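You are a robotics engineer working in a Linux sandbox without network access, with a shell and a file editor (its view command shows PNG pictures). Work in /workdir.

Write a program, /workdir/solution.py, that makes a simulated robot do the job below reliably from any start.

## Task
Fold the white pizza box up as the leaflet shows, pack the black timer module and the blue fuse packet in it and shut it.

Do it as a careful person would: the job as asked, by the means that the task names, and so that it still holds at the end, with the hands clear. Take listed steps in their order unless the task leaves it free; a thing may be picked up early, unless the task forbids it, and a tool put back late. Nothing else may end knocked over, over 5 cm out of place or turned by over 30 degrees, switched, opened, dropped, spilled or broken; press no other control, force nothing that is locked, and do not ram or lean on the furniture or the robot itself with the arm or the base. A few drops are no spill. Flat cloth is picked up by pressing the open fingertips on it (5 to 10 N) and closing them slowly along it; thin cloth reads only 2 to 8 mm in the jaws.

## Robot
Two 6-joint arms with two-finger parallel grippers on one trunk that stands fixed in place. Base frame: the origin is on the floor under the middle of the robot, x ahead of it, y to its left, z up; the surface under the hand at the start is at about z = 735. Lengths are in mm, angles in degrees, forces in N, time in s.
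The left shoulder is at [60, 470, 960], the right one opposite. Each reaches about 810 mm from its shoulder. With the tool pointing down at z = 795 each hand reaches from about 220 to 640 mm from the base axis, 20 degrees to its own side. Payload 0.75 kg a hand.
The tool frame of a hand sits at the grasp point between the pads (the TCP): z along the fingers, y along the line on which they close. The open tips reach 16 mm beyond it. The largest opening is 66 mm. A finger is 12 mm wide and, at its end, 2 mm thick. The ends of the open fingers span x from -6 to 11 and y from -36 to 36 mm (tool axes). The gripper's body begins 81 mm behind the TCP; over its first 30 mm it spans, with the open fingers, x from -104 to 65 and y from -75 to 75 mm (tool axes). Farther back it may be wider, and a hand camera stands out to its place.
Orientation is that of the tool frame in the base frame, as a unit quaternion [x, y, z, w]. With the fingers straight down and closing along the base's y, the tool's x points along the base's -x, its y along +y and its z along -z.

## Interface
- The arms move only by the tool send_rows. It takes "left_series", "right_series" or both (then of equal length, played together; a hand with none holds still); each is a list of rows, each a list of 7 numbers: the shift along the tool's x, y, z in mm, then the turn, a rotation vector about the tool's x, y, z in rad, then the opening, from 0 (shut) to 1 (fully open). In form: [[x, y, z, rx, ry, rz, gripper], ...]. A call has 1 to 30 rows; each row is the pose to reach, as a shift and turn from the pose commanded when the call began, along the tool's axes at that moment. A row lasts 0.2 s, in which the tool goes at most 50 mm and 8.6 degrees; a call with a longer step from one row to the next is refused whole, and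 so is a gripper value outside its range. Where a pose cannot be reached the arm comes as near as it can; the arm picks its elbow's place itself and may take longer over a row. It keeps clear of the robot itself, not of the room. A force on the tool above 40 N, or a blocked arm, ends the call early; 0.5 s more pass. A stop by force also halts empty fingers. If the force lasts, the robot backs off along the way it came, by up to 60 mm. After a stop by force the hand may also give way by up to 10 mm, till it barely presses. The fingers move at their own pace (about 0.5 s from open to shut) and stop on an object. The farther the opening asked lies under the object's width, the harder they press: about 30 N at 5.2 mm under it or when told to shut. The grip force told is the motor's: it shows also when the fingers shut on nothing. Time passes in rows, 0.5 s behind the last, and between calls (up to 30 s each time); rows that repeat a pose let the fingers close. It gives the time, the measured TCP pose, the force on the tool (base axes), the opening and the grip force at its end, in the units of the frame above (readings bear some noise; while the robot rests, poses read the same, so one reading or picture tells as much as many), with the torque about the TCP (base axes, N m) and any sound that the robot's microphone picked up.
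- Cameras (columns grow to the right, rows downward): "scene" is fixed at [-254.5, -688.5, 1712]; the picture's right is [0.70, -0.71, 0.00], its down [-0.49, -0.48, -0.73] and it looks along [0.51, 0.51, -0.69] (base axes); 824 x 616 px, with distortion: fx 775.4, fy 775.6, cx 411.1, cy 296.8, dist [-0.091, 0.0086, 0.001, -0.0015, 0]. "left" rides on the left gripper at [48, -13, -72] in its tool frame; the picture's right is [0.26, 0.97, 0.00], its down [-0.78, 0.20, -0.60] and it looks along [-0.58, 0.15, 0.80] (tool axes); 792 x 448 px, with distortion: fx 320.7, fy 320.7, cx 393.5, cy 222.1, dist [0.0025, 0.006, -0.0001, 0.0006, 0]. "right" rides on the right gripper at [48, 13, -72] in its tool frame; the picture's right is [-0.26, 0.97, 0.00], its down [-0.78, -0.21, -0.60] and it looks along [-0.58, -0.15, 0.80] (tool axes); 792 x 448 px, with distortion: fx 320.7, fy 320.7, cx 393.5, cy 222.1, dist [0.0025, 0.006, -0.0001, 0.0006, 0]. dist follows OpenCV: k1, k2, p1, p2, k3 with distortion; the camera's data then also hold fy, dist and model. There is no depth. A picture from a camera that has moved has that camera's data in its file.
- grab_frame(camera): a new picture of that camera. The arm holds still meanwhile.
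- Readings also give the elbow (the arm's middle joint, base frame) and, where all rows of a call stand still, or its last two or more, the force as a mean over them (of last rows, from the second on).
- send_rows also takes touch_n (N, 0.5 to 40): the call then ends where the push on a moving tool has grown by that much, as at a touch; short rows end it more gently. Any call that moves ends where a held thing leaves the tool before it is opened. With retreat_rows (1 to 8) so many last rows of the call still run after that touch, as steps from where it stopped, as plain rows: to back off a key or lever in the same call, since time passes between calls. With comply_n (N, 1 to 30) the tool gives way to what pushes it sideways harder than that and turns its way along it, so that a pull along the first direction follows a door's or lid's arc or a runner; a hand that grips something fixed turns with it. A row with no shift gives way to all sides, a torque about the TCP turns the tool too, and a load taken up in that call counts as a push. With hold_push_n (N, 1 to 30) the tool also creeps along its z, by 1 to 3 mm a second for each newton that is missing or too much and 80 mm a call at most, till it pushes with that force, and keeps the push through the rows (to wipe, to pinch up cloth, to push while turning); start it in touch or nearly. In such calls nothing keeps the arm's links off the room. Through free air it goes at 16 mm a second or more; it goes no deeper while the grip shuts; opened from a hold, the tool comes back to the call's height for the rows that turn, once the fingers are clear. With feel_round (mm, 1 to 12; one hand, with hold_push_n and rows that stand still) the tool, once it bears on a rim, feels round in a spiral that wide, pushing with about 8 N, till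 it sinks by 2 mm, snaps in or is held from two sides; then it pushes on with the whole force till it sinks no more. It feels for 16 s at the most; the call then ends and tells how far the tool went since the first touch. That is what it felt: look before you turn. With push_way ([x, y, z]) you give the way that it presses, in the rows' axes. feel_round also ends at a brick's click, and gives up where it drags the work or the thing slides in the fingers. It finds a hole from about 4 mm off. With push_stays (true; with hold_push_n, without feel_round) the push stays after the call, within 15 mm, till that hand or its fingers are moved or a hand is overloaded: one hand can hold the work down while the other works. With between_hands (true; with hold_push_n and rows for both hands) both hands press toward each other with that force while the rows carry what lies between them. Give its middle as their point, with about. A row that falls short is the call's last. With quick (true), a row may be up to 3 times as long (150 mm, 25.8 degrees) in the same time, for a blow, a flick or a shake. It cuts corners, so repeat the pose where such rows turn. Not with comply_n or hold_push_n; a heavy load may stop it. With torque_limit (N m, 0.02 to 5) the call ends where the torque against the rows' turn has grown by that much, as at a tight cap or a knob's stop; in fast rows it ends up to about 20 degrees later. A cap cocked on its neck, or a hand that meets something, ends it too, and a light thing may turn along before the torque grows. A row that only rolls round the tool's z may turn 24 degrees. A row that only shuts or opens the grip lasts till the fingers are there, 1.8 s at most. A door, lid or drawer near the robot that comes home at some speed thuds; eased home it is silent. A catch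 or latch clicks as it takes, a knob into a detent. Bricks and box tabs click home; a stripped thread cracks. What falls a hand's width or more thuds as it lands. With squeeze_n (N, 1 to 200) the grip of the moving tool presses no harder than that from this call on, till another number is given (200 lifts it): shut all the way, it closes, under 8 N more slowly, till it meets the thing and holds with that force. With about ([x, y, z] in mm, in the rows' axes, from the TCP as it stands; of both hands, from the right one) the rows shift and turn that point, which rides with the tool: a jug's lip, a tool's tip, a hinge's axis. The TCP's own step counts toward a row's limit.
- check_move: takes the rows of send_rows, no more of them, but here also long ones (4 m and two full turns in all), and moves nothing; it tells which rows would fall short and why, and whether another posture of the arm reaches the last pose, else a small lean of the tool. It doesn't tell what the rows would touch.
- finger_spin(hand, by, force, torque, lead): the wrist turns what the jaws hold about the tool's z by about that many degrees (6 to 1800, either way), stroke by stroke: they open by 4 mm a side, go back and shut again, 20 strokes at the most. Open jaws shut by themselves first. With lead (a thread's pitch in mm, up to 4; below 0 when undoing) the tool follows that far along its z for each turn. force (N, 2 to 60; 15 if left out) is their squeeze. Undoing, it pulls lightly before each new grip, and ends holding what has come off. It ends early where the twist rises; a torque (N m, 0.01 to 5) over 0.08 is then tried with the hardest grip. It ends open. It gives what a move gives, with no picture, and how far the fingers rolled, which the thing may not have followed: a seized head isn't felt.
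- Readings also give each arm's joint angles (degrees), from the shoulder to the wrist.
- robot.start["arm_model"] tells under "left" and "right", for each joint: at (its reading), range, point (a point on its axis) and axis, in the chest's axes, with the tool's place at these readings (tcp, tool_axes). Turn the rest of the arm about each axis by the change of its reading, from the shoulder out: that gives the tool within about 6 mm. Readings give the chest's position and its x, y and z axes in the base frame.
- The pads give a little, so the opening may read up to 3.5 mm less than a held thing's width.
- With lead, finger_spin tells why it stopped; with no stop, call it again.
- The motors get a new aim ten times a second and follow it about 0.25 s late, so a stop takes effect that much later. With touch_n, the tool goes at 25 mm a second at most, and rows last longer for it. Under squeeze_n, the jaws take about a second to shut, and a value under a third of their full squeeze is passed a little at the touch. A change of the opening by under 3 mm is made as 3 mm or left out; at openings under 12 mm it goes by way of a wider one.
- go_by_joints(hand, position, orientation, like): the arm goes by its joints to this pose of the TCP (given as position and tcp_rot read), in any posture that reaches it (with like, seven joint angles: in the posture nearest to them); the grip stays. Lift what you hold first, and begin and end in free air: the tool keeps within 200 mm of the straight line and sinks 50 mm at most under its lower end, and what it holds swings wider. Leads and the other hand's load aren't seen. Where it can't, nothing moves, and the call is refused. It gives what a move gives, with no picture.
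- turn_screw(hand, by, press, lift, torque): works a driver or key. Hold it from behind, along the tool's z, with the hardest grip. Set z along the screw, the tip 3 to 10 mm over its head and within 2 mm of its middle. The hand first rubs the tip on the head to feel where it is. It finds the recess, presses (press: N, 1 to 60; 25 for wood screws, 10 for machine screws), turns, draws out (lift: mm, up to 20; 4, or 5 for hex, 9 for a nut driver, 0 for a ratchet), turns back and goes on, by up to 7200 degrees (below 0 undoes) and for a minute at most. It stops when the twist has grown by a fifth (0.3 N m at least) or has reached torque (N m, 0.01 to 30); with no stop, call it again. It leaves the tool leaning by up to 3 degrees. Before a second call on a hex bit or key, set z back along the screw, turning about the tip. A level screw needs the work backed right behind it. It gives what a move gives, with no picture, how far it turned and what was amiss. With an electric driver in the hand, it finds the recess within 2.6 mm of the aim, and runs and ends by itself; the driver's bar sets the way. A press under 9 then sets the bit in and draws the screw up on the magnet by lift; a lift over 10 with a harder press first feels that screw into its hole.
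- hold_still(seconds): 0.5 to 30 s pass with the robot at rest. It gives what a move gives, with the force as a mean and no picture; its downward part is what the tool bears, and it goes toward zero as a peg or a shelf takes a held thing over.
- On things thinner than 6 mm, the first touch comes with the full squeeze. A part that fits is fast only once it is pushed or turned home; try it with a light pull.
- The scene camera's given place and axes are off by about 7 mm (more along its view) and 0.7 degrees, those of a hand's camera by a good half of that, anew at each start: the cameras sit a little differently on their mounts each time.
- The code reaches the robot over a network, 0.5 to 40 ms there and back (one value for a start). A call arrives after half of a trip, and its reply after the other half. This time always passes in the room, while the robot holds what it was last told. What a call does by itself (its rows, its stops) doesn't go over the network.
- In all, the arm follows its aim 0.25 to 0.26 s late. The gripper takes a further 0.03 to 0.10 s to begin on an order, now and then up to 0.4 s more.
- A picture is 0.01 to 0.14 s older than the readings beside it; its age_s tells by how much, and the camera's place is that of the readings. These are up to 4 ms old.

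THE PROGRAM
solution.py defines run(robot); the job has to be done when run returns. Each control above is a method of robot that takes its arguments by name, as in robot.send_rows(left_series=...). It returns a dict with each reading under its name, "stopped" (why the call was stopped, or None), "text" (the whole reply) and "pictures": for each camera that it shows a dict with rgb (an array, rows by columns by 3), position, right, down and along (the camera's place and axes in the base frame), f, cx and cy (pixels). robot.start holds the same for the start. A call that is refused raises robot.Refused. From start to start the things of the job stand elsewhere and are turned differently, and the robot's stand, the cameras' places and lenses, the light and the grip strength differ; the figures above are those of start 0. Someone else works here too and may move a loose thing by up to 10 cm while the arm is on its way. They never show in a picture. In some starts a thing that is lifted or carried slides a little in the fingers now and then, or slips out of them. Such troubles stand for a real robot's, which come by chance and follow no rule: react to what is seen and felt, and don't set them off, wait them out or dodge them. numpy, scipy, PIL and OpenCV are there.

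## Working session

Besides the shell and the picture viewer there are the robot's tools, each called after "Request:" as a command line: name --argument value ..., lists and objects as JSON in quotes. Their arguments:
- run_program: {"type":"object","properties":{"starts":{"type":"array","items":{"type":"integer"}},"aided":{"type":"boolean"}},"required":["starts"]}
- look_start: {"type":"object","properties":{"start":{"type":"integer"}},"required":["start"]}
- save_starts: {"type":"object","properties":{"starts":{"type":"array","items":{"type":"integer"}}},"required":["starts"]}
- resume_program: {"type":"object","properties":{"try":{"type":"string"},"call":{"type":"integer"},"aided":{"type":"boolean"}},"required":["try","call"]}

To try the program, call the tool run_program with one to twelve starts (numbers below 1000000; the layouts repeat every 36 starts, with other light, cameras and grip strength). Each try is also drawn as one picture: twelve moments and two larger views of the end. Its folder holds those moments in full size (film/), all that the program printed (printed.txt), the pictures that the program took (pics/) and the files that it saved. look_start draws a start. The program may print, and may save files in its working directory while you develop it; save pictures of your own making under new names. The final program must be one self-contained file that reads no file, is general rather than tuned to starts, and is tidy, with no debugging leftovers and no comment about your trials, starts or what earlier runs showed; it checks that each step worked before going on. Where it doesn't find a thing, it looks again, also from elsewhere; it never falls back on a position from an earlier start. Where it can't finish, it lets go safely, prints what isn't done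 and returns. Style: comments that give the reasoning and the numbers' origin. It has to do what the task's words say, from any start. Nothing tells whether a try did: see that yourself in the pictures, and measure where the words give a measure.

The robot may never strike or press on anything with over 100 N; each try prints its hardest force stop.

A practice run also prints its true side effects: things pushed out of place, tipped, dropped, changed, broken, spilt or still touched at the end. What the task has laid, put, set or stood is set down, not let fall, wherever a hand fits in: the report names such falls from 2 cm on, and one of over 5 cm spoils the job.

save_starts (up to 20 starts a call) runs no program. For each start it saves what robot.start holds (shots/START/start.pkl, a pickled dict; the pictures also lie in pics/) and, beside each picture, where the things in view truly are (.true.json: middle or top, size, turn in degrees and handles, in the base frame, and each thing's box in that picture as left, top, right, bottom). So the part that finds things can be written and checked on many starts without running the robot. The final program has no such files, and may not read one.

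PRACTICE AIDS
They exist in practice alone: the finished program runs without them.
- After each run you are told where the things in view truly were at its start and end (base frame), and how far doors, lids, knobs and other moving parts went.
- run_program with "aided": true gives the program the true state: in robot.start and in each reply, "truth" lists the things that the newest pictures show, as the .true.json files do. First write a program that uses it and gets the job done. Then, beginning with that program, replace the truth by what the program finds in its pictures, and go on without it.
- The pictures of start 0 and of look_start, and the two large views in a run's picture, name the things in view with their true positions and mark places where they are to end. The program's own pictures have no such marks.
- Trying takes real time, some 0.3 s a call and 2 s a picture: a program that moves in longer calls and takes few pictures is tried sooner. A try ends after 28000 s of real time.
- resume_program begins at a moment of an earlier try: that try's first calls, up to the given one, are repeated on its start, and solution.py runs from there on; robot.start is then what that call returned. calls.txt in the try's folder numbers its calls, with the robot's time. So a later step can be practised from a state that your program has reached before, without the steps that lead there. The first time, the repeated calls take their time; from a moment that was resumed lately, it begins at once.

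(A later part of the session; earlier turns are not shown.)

```bash
cd /workdir; ls runs/004_start0 runs/004_start0/*/; cut -c1-420 runs/004_start0/printed.txt | head -90; cat runs/004_start0/calls.txt | cut -c1-200
```

```text
runs/004_start0:
calls.txt
film
film.png
pics
printed.txt
solution.py

runs/004_start0/film/:
00_0s.png
01_0s.png
02_5s.png
03_5s.png
04_5s.png
05_5s.png
06_10s.png
07_10s.png
08_10s.png
09_10s.png
10_10s.png
11_10s.png

runs/004_start0/pics/:
000_left.json
000_left.png
000_right.json
000_right.png
000_scene.json
000_scene.png
005_left.json
005_left.png
008_left.json
008_left.png
010_left.json
010_left.png
012_left.json
012_left.png
014_scene.json
014_scene.png
['Refused', 'start']
## rows real 0.93 ['stopped', 'text', 'time_s', 'left_position', 'left_tcp_rot', 'left_ft_force', 'left_moment', 'left_grip_width', 'left_grip_force', 'left_joint angles', 'left_elbow', 'right_position', 'right_tcp_rot', 'right_ft_force', 'right_moment', 'right_grip_width', 'right_grip_force', 'right_joint angles', 'right_elbow', "left joints allow a turn about the tool's z of", 'chest position', 'chest axes', 'truth
time_s: 1.3
left_position: [347.8, 57.0, 1001.8]
left_tcp_rot: [0.002, 1.0, 0.012, -0.007]
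left_ft_force: [-2.2, 3.9, -2.2]
left_moment: [-0.06, 0.01, -0.04]
left_grip_width: 66.0
left_grip_force: 0.0
left_joint angles: [55.2, 32.1, 0.0, 54.4, -0.1, 95.2, 54.9]
left_elbow: [180.0, 298.1, 1182.9]
right_position: [409.6, -362.6, 1022.0]
right_tcp_rot: [-0.001, 1.0, -0.003, -0.009]
right_ft_force: [0.1, 1.0, -0.4]
right_moment: [0.0, -0.03, -0.03]
right_grip_width: 66.0
right_grip_force: 0.0
right_joint angles: [17.1, 2.3, 0.0, 94.5, 0.0, 84.3, 17.0]
right_elbow: [129.0, -449.0, 1257.0]
left joints allow a turn about the tool's z of: [230.0, -120.0]
chest position: [-0.1, 0.0, 959.9]
chest axes: [[1.0, 0.0, 0.0], [0.0, 1.0, 0.0], [0.0, 0.0, 1.0]]
## check real 0.14 ['stopped', 'text', 'left hand would fall short', 'truth', 'pictures'] pics []
left hand would fall short: row 2 (row 2: the arm is stretched; short by 272.0 mm and 0.0 degrees; no clear posture reaches the last pose from here)
## gbj real 0.96 ['stopped', 'text', 'time_s', 'left_position', 'left_tcp_rot', 'left_ft_force', 'left_moment', 'left_grip_width', 'left_grip_force', 'left_joint angles', 'left_elbow', 'right_position', 'right_tcp_rot', 'right_ft_force', 'right_moment', 'right_grip_width', 'right_grip_force', 'right_joint angles', 'right_elbow', 'chest position', 'chest axes', 'truth', 'pictures'] pics []
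time_s: 2.6
left_position: [347.8, 56.9, 1001.9]
left_tcp_rot: [0.002, 1.0, 0.012, -0.007]
left_ft_force: [-2.1, 4.5, -2.1]
left_moment: [-0.05, 0.06, -0.05]
left_grip_width: 66.0
left_grip_force: 0.0
left_joint angles: [55.2, 32.1, 0.0, 54.3, -0.1, 95.2, 54.9]
left_elbow: [180.0, 298.1, 1182.9]
right_position: [299.6, -398.0, 995.7]
right_tcp_rot: [-0.001, 1.0, -0.003, -0.009]
right_ft_force: [2.8, 1.1, 0.1]
right_moment: [0.02, 0.02, -0.07]
right_grip_width: 66.0
right_grip_force: 0.1
right_joint angles: [16.7, -18.4, 0.0, 121.5, 0.0, 78.0, 16.5]
right_elbow: [23.0, -480.9, 1262.9]
chest position: [-0.1, 0.0, 959.9]
chest axes: [[1.0, 0.0, 0.0], [0.0, 1.0, 0.0], [0.0, 0.0, 1.0]]
## gbj real 0.75 ['stopped', 'text', 'time_s', 'left_position', 'left_tcp_rot', 'left_ft_force', 'left_moment', 'left_grip_width', 'left_grip_force', 'left_joint angles', 'left_elbow', 'right_position', 'right_tcp_rot', 'right_ft_force', 'right_moment', 'right_grip_width', 'right_grip_force', 'right_joint angles', 'right_elbow', 'chest position', 'chest axes', 'truth', 'pictures'] pics []
time_s: 3.8
left_position: [330.2, 62.5, 888.3]
left_tcp_rot: [0.003, 1.0, 0.011, -0.008]
left_ft_force: [2.1, -2.1, 0.4]
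left_moment: [0.01, -0.02, -0.02]
left_grip_width: 66.0
left_grip_force: 0.0
left_joint angles: [56.4, 32.0, 0.0, 76.4, 0.0, 73.2, 56.1]
left_elbow: [176.0, 295.0, 1183.0]
right_position: [299.1, -398.2, 995.3]
right_tcp_rot: [-0.001, 1.0, -0.003, -0.009]
right_ft_force: [2.5, 1.2, 0.2]
right_moment: [-0.04, 0.02, -0.04]
right_grip_width: 66.0
right_grip_force: 0.1
right_joint angles: [16.7, -18.5, 0.0, 121.6, 0.0, 77.9, 16.5]
right_elbow: [23.0, -480.9, 1262.9]
chest position: [-0.1, 0.0, 959.9]
chest axes: [[1.0, 0.0, 0.0], [0.0, 1.0, 0.0], [0.0, 0.0, 1.0]]
## grab real 0.78 ['stopped', 'text', 'taken', 'truth', 'pictures'] pics ['left']
taken
## gbj real 0.81 ['stopped', 'text', 'time_s', 'left_position', 'left_tcp_rot', 'left_ft_force', 'left_moment', 'left_grip_width', 'left_grip_force', 'left_joint angles', 'left_elbow', 'right_position', 'right_tcp_rot', 'right_ft_force', 'right_moment', 'right_grip_width', 'right_grip_force', 'right_joint angles', 'right_elbow', 'chest position', 'chest axes', 'truth', 'pictures'] pics []
time_s: 5.1
left_position: [324.6, 3.5, 849.6]
left_tcp_rot: [-0.001, 0.991, 0.012, -0.134]
left_ft_force: [-4.5, 4.5, -0.1]
left_moment: [-0.04, -0.04, 0.05]
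left_grip_width: 66.0
left_grip_force: 0.0
left_joint angles: [56.0, 52.2, 0.0, 48.4, 12.0, 89.4, 54.9]
left_elbow: [213.0, 242.9, 1097.2]
right_position: [299.3, -398.5, 995.4]
right_tcp_rot: [-0.001, 1.0, -0.003, -0.009]
right_ft_force: [2.5, 1.3, 0.1]
right_moment: [-0.01, 0.01, -0.04]
right_grip_width: 66.0
right_grip_force: 0.2
right_joint angles: [16.7, -18.5, 0.0, 121.7, 0.0, 77.9, 16.5]
right_elbow: [23.0, -480.9, 1262.9]
chest position: [-0.1, 0.0, 959.9]
chest axes: [[1.0, 0.0, 0.0], [0.0, 1.0, 0.0], [0.0, 0.0, 1.0]]
## grab real 0.92 ['stopped', 'text', 'taken', 'truth', 'pictures'] pics ['left']
taken
## gbj real 0.74 ['stopped', 'text', 'time_s', 'left_position', 'left_tcp_rot', 'left_ft_force', 'left_moment', 'left_grip_width', 'left_grip_force', 'left_joint angles', 'left_elbow', 'right_position', 'right_tcp_rot', 'right_ft_force', 'right_moment', 'right_grip_width', 'right_grip_force', 'right_joint angles', 'right_elbow', 'chest position', 'chest axes', 'truth', 'pictures'] pics []
time_s: 6.4
1 1.3 s send_rows
2 1.3 s check_move
3 2.6 s go_by_joints
4 3.8 s go_by_joints
5 3.8 s grab_frame
6 5.1 s go_by_joints
7 5.2 s grab_frame
8 6.4 s go_by_joints
9 6.5 s grab_frame
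10 8.0 s go_by_joints
11 8.0 s grab_frame
12 9.7 s go_by_joints
13 9.7 s grab_frame
```

View /workdir/runs/004_start0/film.png

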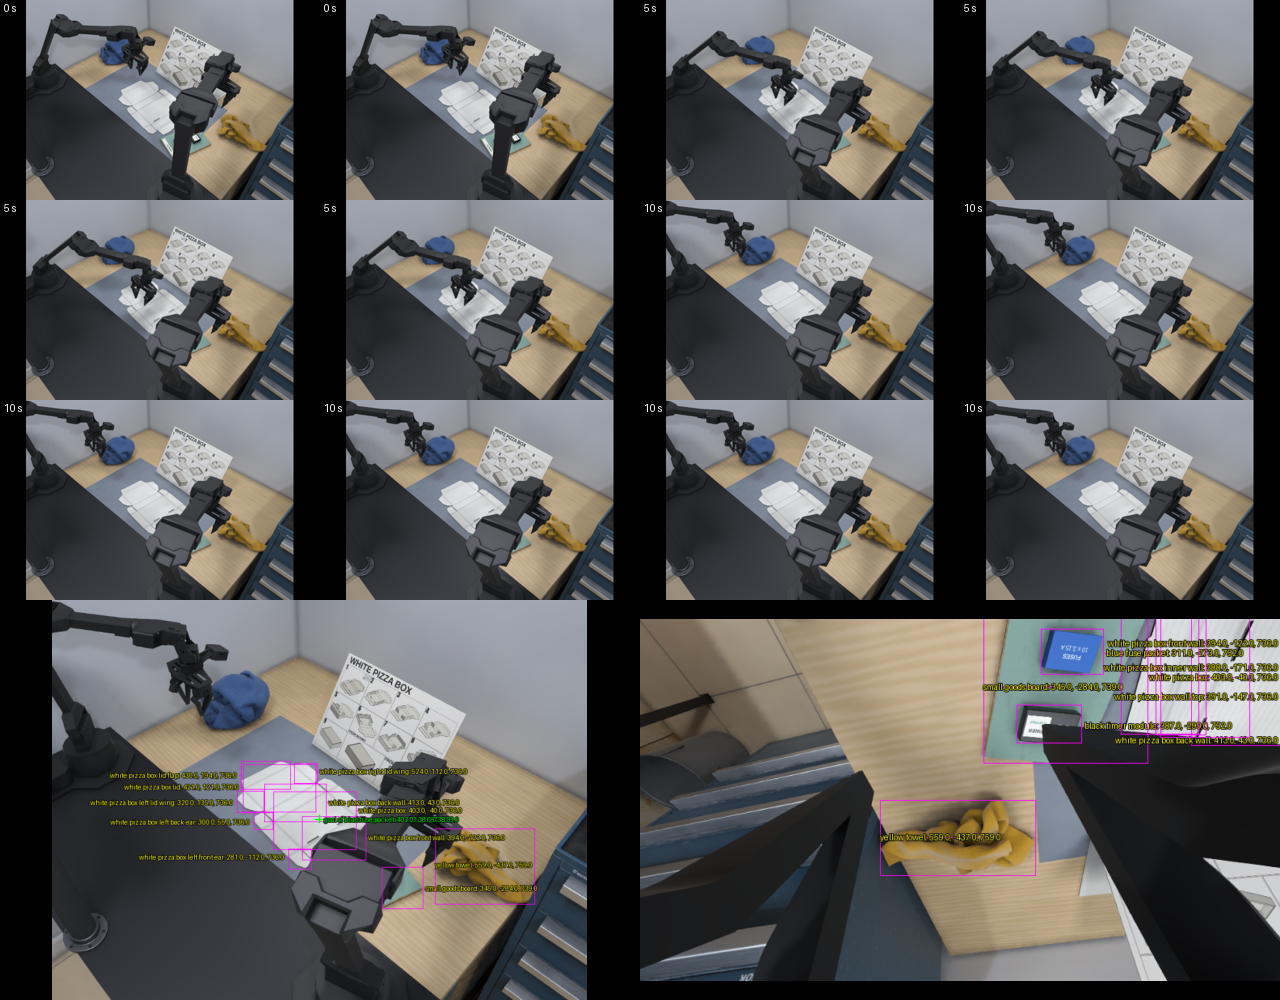

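```bash
cd /workdir; cat > mont.py <<'EOF'
import sys
from PIL import Image,ImageDraw
# usage: mont.py out cols scale files...
out=sys.argv[1]; cols=int(sys.argv[2]); sc=float(sys.argv[3]); fs=sys.argv[4:]
ims=[Image.open(f).convert('RGB') for f in fs]
ims=[i.resize((int(i.width*sc),int(i.height*sc)),Image.LANCZOS) for i in ims]
w=max(i.width for i in ims);h=max(i.height for i in ims)
rows=(len(ims)+cols-1)//cols
W=Image.new('RGB',(cols*w,rows*h))
for k,(i,f) in enumerate(zip(ims,fs)):
    ImageDraw.Draw(i).text((4,4),f.split('/')[-1],fill=(255,0,0))
    W.paste(i,((k%cols)*w,(k//cols)*h))
W.save(out)
EOF
python3 mont.py tmp/a.png 2 1 runs/004_start0/pics/0{05,08,10,12}_left.png
```

```text
(no output)
```

View /workdir/tmp/a.png

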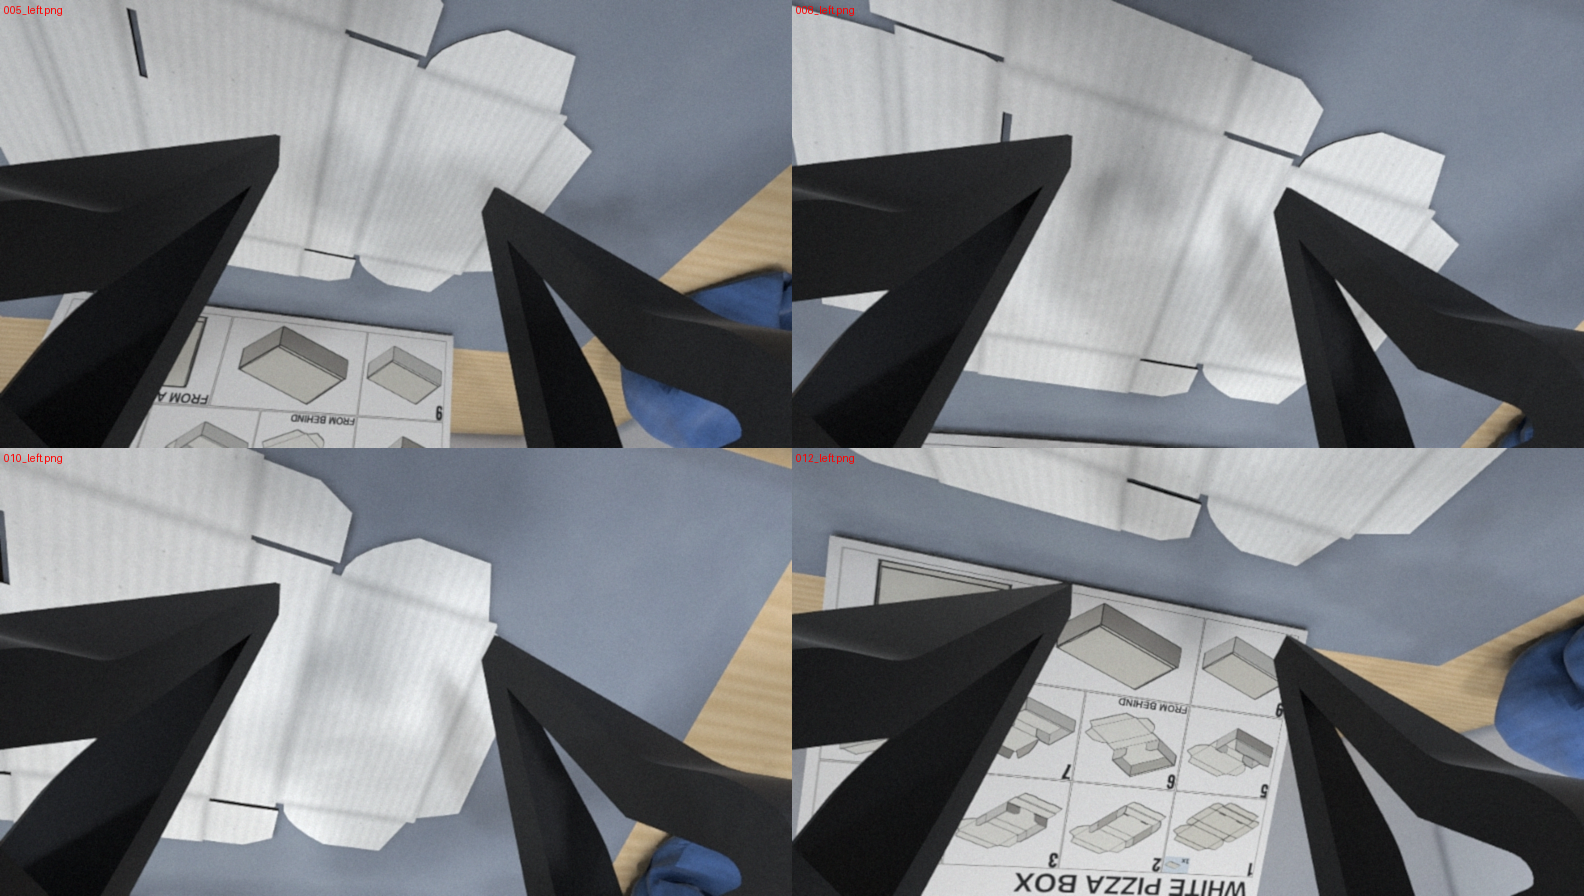

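```bash
cd /workdir; cat > geo0.py <<'EOF'
import json,numpy as np
from scipy.optimize import least_squares
obs=[];P0=[]
for s in range(36):
    T={}
    for c in ['scene','left','right']:
        for e in json.load(open(f'shots/{s}/pics/000_{c}.true.json'))['things']: T[e['name']]=e
    b=T['white pizza box'];P0.append([*b['centre'][:2],np.radians(b['yaw'])])
    for n,e in T.items():
        if n.startswith('white pizza box'):
            n=n[16:]
            for k in('centre','pivot','top'):
                if k in e: obs.append((s,n+':'+k,e[k][:2]))
            if 'handles' in e: obs.append((s,n+':handle',e['handles'][0][:2]))
names=sorted({o[1] for o in obs});P=np.array(P0)
def R(a): return np.array([[np.cos(a),-np.sin(a)],[np.sin(a),np.cos(a)]])
for it in range(30):
    M={n:np.mean([R(-P[s,2])@(np.array(p)-P[s,:2]) for s,m,p in obs if m==n],0) for n in names}
    off=M[':centre'].copy()
    for n in M: M[n]=M[n]-off
    for s in range(36):
        o=[(M[m],np.array(p)) for t,m,p in obs if t==s]
        P[s]=least_squares(lambda x:np.concatenate([R(x[2])@m+x[:2]-p for m,p in o]),P[s]).x
    if it>3:break
for n in names:
    d=np.array([R(-P[s,2])@(np.array(p)-P[s,:2]) for s,m,p in obs if m==n])
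    print(n.ljust(26),M[n].round(2),d.std(0).round(2),len(d))
np.save('true_poses.npy',P)
EOF
python3 geo0.py
cat > cam.py <<'EOF'
import numpy as np,cv2,json,pickle
def project(c,P):
    P=np.asarray(P,float)-c['position']
    x=P@c['right'];y=P@c['down'];z=P@c['along']
    x=x/z;y=y/z;k1,k2,p1,p2,k3=c['dist'];r2=x*x+y*y
    d=1+k1*r2+k2*r2*r2+k3*r2**3
    xd=x*d+2*p1*x*y+p2*(r2+2*x*x);yd=y*d+p1*(r2+2*y*y)+2*p2*x*y
    return np.stack([c['f']*xd+c['cx'],c['fy']*yd+c['cy']],-1)
def load(path):
    c=json.load(open(path[:-4]+'.json'))
    for k in('position','right','down','along','dist'): c[k]=np.array(c[k],float)
    c['rgb']=cv2.imread(path)[:,:,::-1].copy(); return c
EOF
python3 -c "
from cam import *
P=np.load('true_poses.npy')
ims=[]
for s in (7,33):
    c=pickle.load(open(f'shots/{s}/start.pkl','rb'))['pictures']['scene']
    u,v=np.meshgrid(np.arange(-160,160,0.5),np.arange(280,-190,-0.5))
    a=P[s,2];X=np.stack([P[s,0]+np.cos(a)*u-np.sin(a)*v,P[s,1]+np.sin(a)*u+np.cos(a)*v,u*0+738],-1)
    q=project(c,X).astype(np.float32)
    ims.append(cv2.remap(c['rgb'],q[...,0],q[...,1],cv2.INTER_CUBIC))
cv2.imwrite('tmp/a.png',np.hstack(ims)[:,:,::-1])
"
```

```text
:centre                    [0. 0.] [0.29 0.3 ] 36
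back wall:centre           [-0.15 83.35] [0.26 0.33] 36
back wall:pivot            [-0.09 61.67] [0.26 0.26] 36
front wall:centre          [-4.000e-02 -8.318e+01] [0.22 0.31] 35
front wall:pivot           [-5.000e-02 -6.154e+01] [0.3  0.31] 35
inner wall:centre          [ 4.000e-02 -1.325e+02] [0.29 0.29] 30
inner wall:handle          [-8.0000e-02 -1.4573e+02] [0.28 0.3 ] 30
inner wall:pivot           [ 1.0000e-02 -1.1132e+02] [0.3  0.29] 30
inside:top                 [-0.02  1.77] [0.24 0.28] 36
left back ear:centre       [-113.04   82.51] [0.26 0.28] 35
left back ear:handle       [-104.32  100.76] [0.29 0.3 ] 35
left back ear:pivot        [-113.9    58.17] [0.32 0.27] 35
left front ear:centre      [-113.07  -85.29] [0.27 0.28] 35
left front ear:handle      [-104.2  -106.15] [0.25 0.32] 35
left front ear:pivot       [-113.76  -58.21] [0.3  0.28] 35
left lid wing:centre       [-102.85  163.99] [0.29 0.25] 33
left lid wing:handle       [-114.22  173.54] [0.27 0.26] 33
left lid wing:pivot        [-87.22 161.34] [0.31 0.25] 33
left side:centre           [-1.1329e+02 -4.0000e-02] [0.28 0.3 ] 35
left side:pivot            [-9.155e+01  7.000e-02] [0.32 0.29] 35
lid flap:centre            [-1.7000e-01  2.3489e+02] [0.31 0.29] 15
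lid flap:handle            [-2.4000e-01  2.4471e+02] [0.25 0.27] 15
lid flap:pivot             [-2.1000e-01  2.1766e+02] [0.22 0.27] 15
lid:centre                 [-1.0000e-01  1.6133e+02] [0.26 0.31] 33
lid:pivot                  [ -0.18 104.68] [0.29 0.27] 33
right back ear:centre      [112.81  82.77] [0.3  0.27] 20
right back ear:handle      [108.52 100.79] [0.29 0.27] 20
right back ear:pivot       [113.66  58.34] [0.27 0.31] 20
right front ear:centre     [112.89 -85.26] [0.29 0.24] 16
right front ear:handle     [ 108.79 -106.09] [0.2  0.21] 16
right front ear:pivot      [113.64 -58.08] [0.3  0.24] 16
right lid wing:centre      [102.64 163.88] [0.18 0.32] 9
right lid wing:handle      [113.69 173.55] [0.27 0.14] 9
right lid wing:pivot       [ 86.64 161.34] [0.22 0.16] 9
right side:centre          [113.15   0.16] [0.28 0.24] 25
right side:pivot           [9.143e+01 8.000e-02] [0.25 0.27] 25
wall top:centre            [ 2.0000e-02 -1.0815e+02] [0.27 0.25] 33
wall top:pivot             [-9.0000e-02 -1.0452e+02] [0.28 0.3 ] 33
```

View /workdir/tmp/a.png

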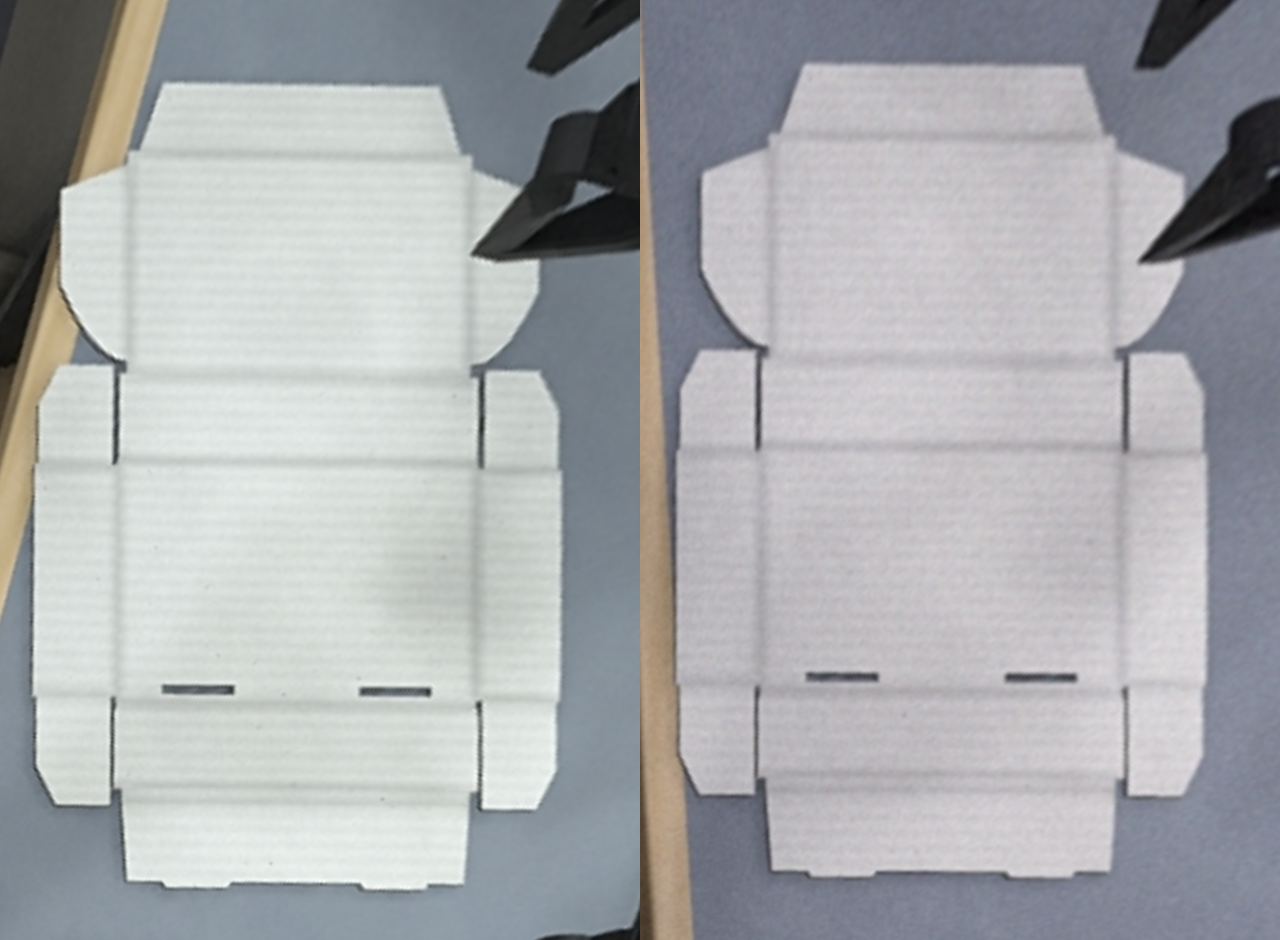

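```bash
cd /workdir; cat > lib0.py <<'EOF'
import numpy as np, time, pickle, cv2
from scipy.spatial.transform import Rotation as Rot
from scipy.optimize import least_squares
np.set_printoptions(precision=1, suppress=True, linewidth=160)
X,Y,Z=np.eye(3)
def unit(v):
    v=np.asarray(v,float); return v/np.linalg.norm(v)
def rotv(axis,deg): return Rot.from_rotvec(unit(axis)*np.radians(deg)).as_matrix()
def frame(z,y):
    z=unit(z); y=np.asarray(y,float); y=unit(y-z*(y@z)); return np.column_stack([np.cross(y,z),y,z])
DOWN=frame([0,0,-1],[0,1,0])
def pose_of(r,h): return np.array(r[h+'_position'],float), Rot.from_quat(r[h+'_tcp_rot']).as_matrix()
def rvec(R): return Rot.from_matrix(R).as_rotvec()
def rmat(v): return Rot.from_rotvec(v).as_matrix()
def quat(R): return [float(a) for a in Rot.from_matrix(R).as_quat()]
EOF
cat > kin.py <<'EOF'
from lib0 import *
import pickle
st=pickle.load(open('shots/0/start.pkl','rb'))
AM=st['arm_model']
def fk_model(h,q):
    m=AM[h]; R=np.eye(3); t=np.zeros(3)
    for i in range(7):
        a=np.array(m['axis'][i])
        if not a.any(): continue
        Ri=rotv(a,q[i]-m['at'][i]); p=np.array(m['point'][i])
        t=R@(p-Ri@p)+t; R=R@Ri
    return R@np.array(m['tcp'])+t+[0,0,960], R@np.array(m['tool_axes']).T
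if __name__=='__main__':
  for h in('left','right'):
    p,R=fk_model(h,[0]*7); print(h,p);print(R.round(3))
    m=AM[h]; R=np.eye(3); t=np.zeros(3)
    for i in range(7):
        a=np.array(m['axis'][i]); p=np.array(m['point'][i])
        print(i,(R@p+t).round(1),np.round(R@a*100))
        if not a.any(): continue
        Ri=rotv(a,-m['at'][i]); t=R@(p-Ri@p)+t; R=R@Ri
EOF
python3 kin.py
```

```text
left [ 119.4  470.  1759.8]
[[ 1.  0. -0.]
 [-0.  1. -0.]
 [ 0.  0.  1.]]
0 [ 60.  470.  -48.1] [   0.    0. -100.]
1 [ 60. 470.  -0.] [ -0. 100.   0.]
2 [ 60. 470.   0.] [0. 0. 0.]
3 [119.5 470.  300.1] [ -0. 100.   0.]
4 [119.6 470.  500. ] [   0.    0. -100.]
5 [119.6 470.  600.1] [  0. 100.  -0.]
6 [119.5 470.  704.8] [   0.    0. -100.]
right [ 119.5 -470.  1759.8]
[[ 1. -0. -0.]
 [ 0.  1. -0.]
 [ 0.  0.  1.]]
0 [  60. -470.  -48.] [  0.   0. 100.]
1 [  60. -470.    0.] [ -0. 100.   0.]
2 [  60. -470.    0.] [0. 0. 0.]
3 [ 119.5 -470.   300. ] [ -0. 100.  -0.]
4 [ 119.5 -470.   499.9] [ -0.  -0. 100.]
5 [ 119.5 -470.   600. ] [ -0. 100.   0.]
6 [ 119.5 -470.   704.7] [ -0.  -0. 100.]
```

```bash
cd /workdir; cat >> lib0.py <<'EOF'
SH={'left':np.array([60.,470,960]),'right':np.array([60.,-470,960])}
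SG={'left':-1,'right':1}
UP=np.hypot(59.5,300);UPA=np.degrees(np.arctan2(59.5,300))
def fk(h,q):
    s=SG[h];R1=rotv(Z,s*q[0])@rotv(Y,q[1]);e=SH[h]+R1@[59.5,0,300]
    R2=R1@rotv(Y,q[3]);w=e+R2@[0,0,300]
    R=R2@rotv(Z,s*q[4])@rotv(Y,q[5])@rotv(Z,s*q[6])
    return w+200*R[:,2],R,e,w
def ik(h,p,R):
    """returns (stretch, joints) with the wrist not flipped"""
    s=SG[h];d=np.asarray(p,float)-200*R[:,2]-SH[h];L=np.linalg.norm(d)
    Lc=min(L,UP+299.9)
    q0=np.degrees(np.arctan2(d[1],d[0]))
    a=np.degrees(np.arctan2(np.hypot(d[0],d[1]),d[2]))
    b=np.degrees(np.arccos((UP**2+Lc**2-300**2)/(2*UP*Lc)))
    c=180-np.degrees(np.arccos((UP**2+300**2-Lc**2)/(2*UP*300)))
    q1=a-b-UPA;q3=c+UPA
    M=(rotv(Z,q0)@rotv(Y,q1+q3)).T@R
    q4,q5,q6=Rot.from_matrix(M).as_euler('ZYZ',degrees=True)
    return L,np.array([s*q0,q1,0,q3,s*q4,q5,s*q6])
class Arm:
    def __init__(s,B,h):
        s.B=B;s.h=h;s.g=B.r[h+'_grip_width']/66
        s.cp,s.cR=pose_of(B.r,h)
    @property
    def p(s): return pose_of(s.B.r,s.h)[0]
    @property
    def R(s): return pose_of(s.B.r,s.h)[1]
    @property
    def F(s): return np.array(s.B.r[s.h+'_ft_force'])
    @property
    def q(s): return np.array(s.B.r[s.h+'_joint angles'])
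    def jump(s,p,R,**k):
        s.B.take(s.B.robot.go_by_joints(hand=s.h,position=[float(a) for a in p],orientation=quat(R),**k));s.cp=np.array(p,float);s.cR=R.copy()
    def rows(s,poses):
        return [[*map(float,s.cR.T@(p-s.cp)),*map(float,rvec(s.cR.T@R)),float(np.clip(g,0,1))] for p,R,g in poses]
    def line(s,p=None,R=None,g=None,step=30,turn=7,n=None,frm=None):
        p0,R0,g0=frm or (s.cp,s.cR,s.g)
        p=p0 if p is None else np.array(p,float);R=R0 if R is None else R;g=g0 if g is None else g
        w=rvec(R0.T@R)
        n=n or max(1,int(np.ceil(max(np.linalg.norm(p-p0)/step,np.degrees(np.linalg.norm(w))/turn))))
        return [(p0+(p-p0)*t,R0@rmat(w*t),g) for t in np.arange(1,n+1)/n]
    def play(s,poses,**k): return s.B.play({s.h:poses},**k)
    def go(s,p=None,R=None,g=None,step=30,turn=7,n=None,**k): return s.play(s.line(p,R,g,step,turn,n),**k)
    def by(s,d,**k): return s.go(s.cp+d,**k)
    def settle(s,p,R=None,n=2,tol=1.0):
        for i in range(n):
            e=p-s.p;dR=np.eye(3) if R is None else R@s.R.T
            if np.linalg.norm(e)<tol: break
            s.go(s.cp+e,dR@s.cR)
    def info(s): return f"{s.h[0]} cmd {s.cp} meas {s.p} dR {np.degrees(rvec(s.R@s.cR.T))} F {s.F} w {s.B.r[s.h+'_grip_width']}"
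class Bot:
    def __init__(s,robot):
        s.robot=robot;s.r=dict(robot.start);s.L=Arm(s,'left');s.Rt=Arm(s,'right');s.arm={'left':s.L,'right':s.Rt};s.n=0
        s.truth={}
    def take(s,r):
        s.n+=1
        for k,v in r.items():
            if k not in('pictures',): s.r[k]=v
        s.last=r
        if r.get('stopped'): print('  [stopped]',r['stopped'])
        for l in r['text'].split('\n'):
            if 'sound' in l.lower() or 'heard' in l.lower(): print('  [snd]',l)
        return r
    def play(s,d,**k):
        n=max(len(v) for v in d.values())
        d={h:v+[v[-1]]*(n-len(v)) for h,v in d.items()}
        for i in range(0,n,30):
            r=s.take(s.robot.send_rows(**{h+'_series':s.arm[h].rows(v[i:i+30]) for h,v in d.items()},**k))
            for h,v in d.items():
                a=s.arm[h];a.cp,a.cR,a.g=v[i:i+30][-1]
                if r['stopped']: a.cp,a.cR=a.p,a.R
            if r['stopped']: break
        return r
    def grab(s,c):
        r=s.take(s.robot.grab_frame(camera=c))
        t=r.get('truth')
        if t:
            s.truth={e['name'].replace('white pizza box ',''):e for e in t}
        return r['pictures'][c]
    def angles(s):
        return ' '.join(f"{''.join(w[0] for w in n.split())}={e['now']:.0f}" for n,e in sorted(s.truth.items()) if 'now' in e)+f" | {s.truth.get('white pizza box',{}).get('centre')} {s.truth.get('white pizza box',{}).get('yaw')} t{s.truth.get('white pizza box',{}).get('tilt')}"
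CAMP={'left':np.array([48.,-13,-72]),'right':np.array([48.,13,-72])}
CAMA={'left':np.array([[0.26,0.97,0],[-0.78,0.20,-0.60],[-0.58,0.15,0.80]]),'right':np.array([[-0.26,0.97,0],[-0.78,-0.21,-0.60],[-0.58,-0.15,0.80]])}
EOF
cat > exp.py <<'EOF'
def run(robot):
    B=Bot(robot);L,R=B.L,B.Rt
    R.jump([300,-400,1000],DOWN)
    # blank close-ups: tool leaning back so that the camera looks straight down
    for p,RR in [([400,60,860],rotv(Y,10)@DOWN),([400,170,830],rotv(Y,15)@DOWN),([330,170,800],rotv(Y,15)@DOWN),([330,60,800],rotv(Y,15)@DOWN)]:
        L.jump(p,RR);print(L.info());B.grab('left')
    L.jump([300,300,1000],DOWN)
    for p,RR in [([380,-100,860],rotv(Y,10)@DOWN),([380,-140,800],rotv(Y,15)@DOWN),([320,-120,800],rotv(Y,15)@DOWN)]:
        R.jump(p,RR);print(R.info());B.grab('right')
    # gripper close-ups
    Rl=frame([0,-1,-0.3],[1,0,0])
    Rl=frame([0,-1,0.45],[1,0,0])
    print(Rl,ik('left',[330,60,900],Rl))
    R.jump([330,-130,900],DOWN)
    L.jump([330,200,950],frame([0,-1,-0.5],[1,0,0]))
    Rl=frame([0,-1,-0.45],[1,0,0])
    L.jump([330,10,900],Rl);print(L.info(),Rl);B.grab('left')
    R.jump([330,-130,900],rotv(Z,90)@DOWN);B.grab('left')
    R.go(g=0,n=4);B.grab('left');B.grab('right');B.grab('scene')
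EOF
cat lib0.py exp.py > solution.py; python3 -c "
from lib0 import *
print(fk('left',[55.2, 32.1, 0.0, 56.1, 0.0, 93.2, 54.9])[0],ik('left',[324.6, 3.5, 849.6],Rot.from_quat([-0.001, 0.991, 0.012, -0.134]).as_matrix()))"
```

```text
[348.1  55.5 992. ] (np.float64(574.2442135380084), array([56. , 52.1,  0. , 48.4, 11.9, 89.4, 55. ]))
```

Request:
run_program --starts '[0]'

```text
start 0: the program ran to its end; ended at 21 s after 26 calls; force stops 0; side effects: none; picture: runs/005_start0/film.png
truly, at the start (base frame, mm): white pizza box middle [403.0, -40.0, 736.0], turned -6.0 degrees; black timer module middle [387.0, -299.0, 752.0], turned -108.0 degrees; white pizza box inside top [403.0, -38.0, 738.0], turned -6.0 degrees; white pizza box left back ear middle [300.0, 55.0, 736.0], turned to 0.0 degrees (shut 90.0, open 0.0); white pizza box back wall middle [413.0, 43.0, 736.0], turned to -0.0 degrees (shut 90.0, open 0.0); white pizza box left lid wing middle [320.0, 135.0, 736.0], turned to 0.0 degrees (shut 90.0, open 0.0); white pizza box left side middle [291.0, -27.0, 736.0], turned to 0.0 degrees (shut 90.0, open 0.0); white pizza box lid middle [421.0, 121.0, 736.0], turned to -0.0 degrees (shut 90.0, open 0.0); small goods board middle [345.0, -284.0, 739.0], turned -108.0 degrees; white pizza box lid flap middle [430.0, 194.0, 736.0], turned to 0.0 degrees (shut 90.0, open 0.0); white pizza box left front ear middle [281.0, -112.0, 736.0], turned to -0.0 degrees (shut 90.0, open 0.0); white pizza box front wall middle [394.0, -122.0, 736.0], turned to -0.0 degrees (shut 90.0, open 0.0); white pizza box right back ear middle [525.0, 30.0, 736.0], turned to 0.0 degrees (shut 90.0, open 0.0); yellow towel middle [559.0, -437.0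, 759.0], its own corners [[577.0, -353.0, 738.0], [633.0, -443.0, 740.0], [591.0, -587.0, 748.0], [582.0, -372.0, 775.0]], 24% lying open; white pizza box right lid wing middle [524.0, 112.0, 736.0], turned to 0.0 degrees (shut 90.0, open 0.0); white pizza box right side middle [516.0, -52.0, 736.0], turned to 0.0 degrees (shut 90.0, open 0.0)
truly, at the end (base frame, mm): white pizza box middle [403.0, -40.0, 736.0], turned -6.0 degrees; black timer module middle [387.0, -299.0, 752.0], turned -108.0 degrees; white pizza box inside top [403.0, -38.0, 738.0], turned -6.0 degrees; blue fuse packet middle [311.0, -273.0, 752.0], turned -108.0 degrees; white pizza box left side middle [291.0, -27.0, 736.0], turned to 0.0 degrees (shut 90.0, open 0.0); white pizza box left back ear middle [300.0, 55.0, 736.0], turned to 0.0 degrees (shut 90.0, open 0.0); white pizza box left front ear middle [281.0, -112.0, 736.0], turned to -0.0 degrees (shut 90.0, open 0.0); white pizza box wall top middle [391.0, -147.0, 736.0], turned to -0.0 degrees (shut 90.0, open 0.0); white pizza box front wall middle [394.0, -122.0, 736.0], turned to -0.0 degrees (shut 90.0, open 0.0); white pizza box inner wall middle [388.0, -171.0, 736.0], turned to 0.0 degrees (shut 90.0, open 0.0); white pizza box back wall middle [413.0, 43.0, 736.0], turned to -0.0 degrees (shut 90.0, open 0.0); white pizza box left lid wing middle [320.0, 135.0, 736.0], turned to 0.0 degrees (shut 90.0, open 0.0); white pizza box lid middle [421.0, 121.0, 736.0], turned to -0.0 degrees (shut 90.0, open 0.0); small goods board middle [345.0, -284.0, 739.0], turned -108.0 degrees; white pizza box right front ear middle [506.0, -137.0, 736.0], turned to -0.0 degrees (shut 90.0, open 0.0); white pizza box right side middle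 [516.0, -52.0, 736.0], turned to 0.0 degrees (shut 90.0, open 0.0)
truly, parts that move: white pizza box left back ear turns from 90 (shut) to 0 (open) degrees: 0 at the start, 0 to 0 on the way, 0 at the end; white pizza box back wall turns from 90 (shut) to 0 (open) degrees: -0 at the start, -0 to -0 on the way, -0 at the end; white pizza box left lid wing turns from 90 (shut) to 0 (open) degrees: 0 at the start, 0 to 0 on the way, 0 at the end; white pizza box left side turns from 90 (shut) to 0 (open) degrees: 0 at the start, 0 to 0 on the way, 0 at the end; white pizza box lid turns from 90 (shut) to 0 (open) degrees: -0 at the start, -0 to -0 on the way, -0 at the end; white pizza box lid flap turns from 90 (shut) to 0 (open) degrees: 0 at the start, 0 to 0 on the way, 0 at the end; white pizza box left front ear turns from 90 (shut) to 0 (open) degrees: -0 at the start, -0 to -0 on the way, -0 at the end; white pizza box front wall turns from 90 (shut) to 0 (open) degrees: -0 at the start, -0 to -0 on the way, -0 at the end
l cmd [400.  60. 860.] meas [397.3  66.1 850.6] dR [1.4 0.8 0.6] F [-4.7  5.2 -0.3] w 66.0
l cmd [400. 170. 830.] meas [396.5 172.5 815. ] dR [1.5 1.2 0. ] F [ 3.6 -2.7 -1.9] w 66.0
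l cmd [330. 170. 800.] meas [327.3 174.4 787.8] dR [ 1.1  1.4 -0.3] F [ 3.  -3.  -1.6] w 66.0
l cmd [330.  60. 800.] meas [326.3  66.3 791.6] dR [ 1.   0.9 -0.1] F [-3.   3.8  0.6] w 66.0
r cmd [ 380. -100.  860.] meas [ 376.9 -105.6  852.2] dR [-1.   0.9  0.1] F [-3.4 -3.1  0.4] w 66.0
r cmd [ 380. -140.  800.] meas [ 379.  -141.5  796.5] dR [-0.6  0.3 -0. ] F [0.2 1.2 1.4] w 66.0
r cmd [ 320. -120.  800.] meas [ 316.7 -124.5  785.7] dR [-1.3  1.4  0.5] F [ 1.3  2.8 -1.6] w 66.0
[[ 0.   1.   0. ]
 [-0.4  0.  -0.9]
 [-0.9  0.   0.4]] (np.float64(380.648952983157), array([  40.1,   50.3,    0. ,  113.4,  134.3,  103.2, -167.2]))
l cmd [330.  10. 900.] meas [325.4  14.7 890.9] dR [ 1.   0.8 -0.3] F [-2.   2.7  1.7] w 66.0 [[ 0.   1.   0. ]
 [ 0.4  0.  -0.9]
 [-0.9  0.  -0.4]]
```

```bash
cd /workdir; ls runs/005_start0/pics/*.png | tr '\n' ' '; python3 mont.py tmp/a.png 2 1 $(ls runs/005_start0/pics/*.png | tail -7 | head -6)
```

```text
runs/005_start0/pics/000_left.png runs/005_start0/pics/000_right.png runs/005_start0/pics/000_scene.png runs/005_start0/pics/003_left.png runs/005_start0/pics/005_left.png runs/005_start0/pics/007_left.png runs/005_start0/pics/010_left.png runs/005_start0/pics/013_right.png runs/005_start0/pics/015_right.png runs/005_start0/pics/018_right.png runs/005_start0/pics/023_left.png runs/005_start0/pics/025_left.png runs/005_start0/pics/027_left.png runs/005_start0/pics/028_right.png runs/005_start0/pics/029_scene.png 
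```

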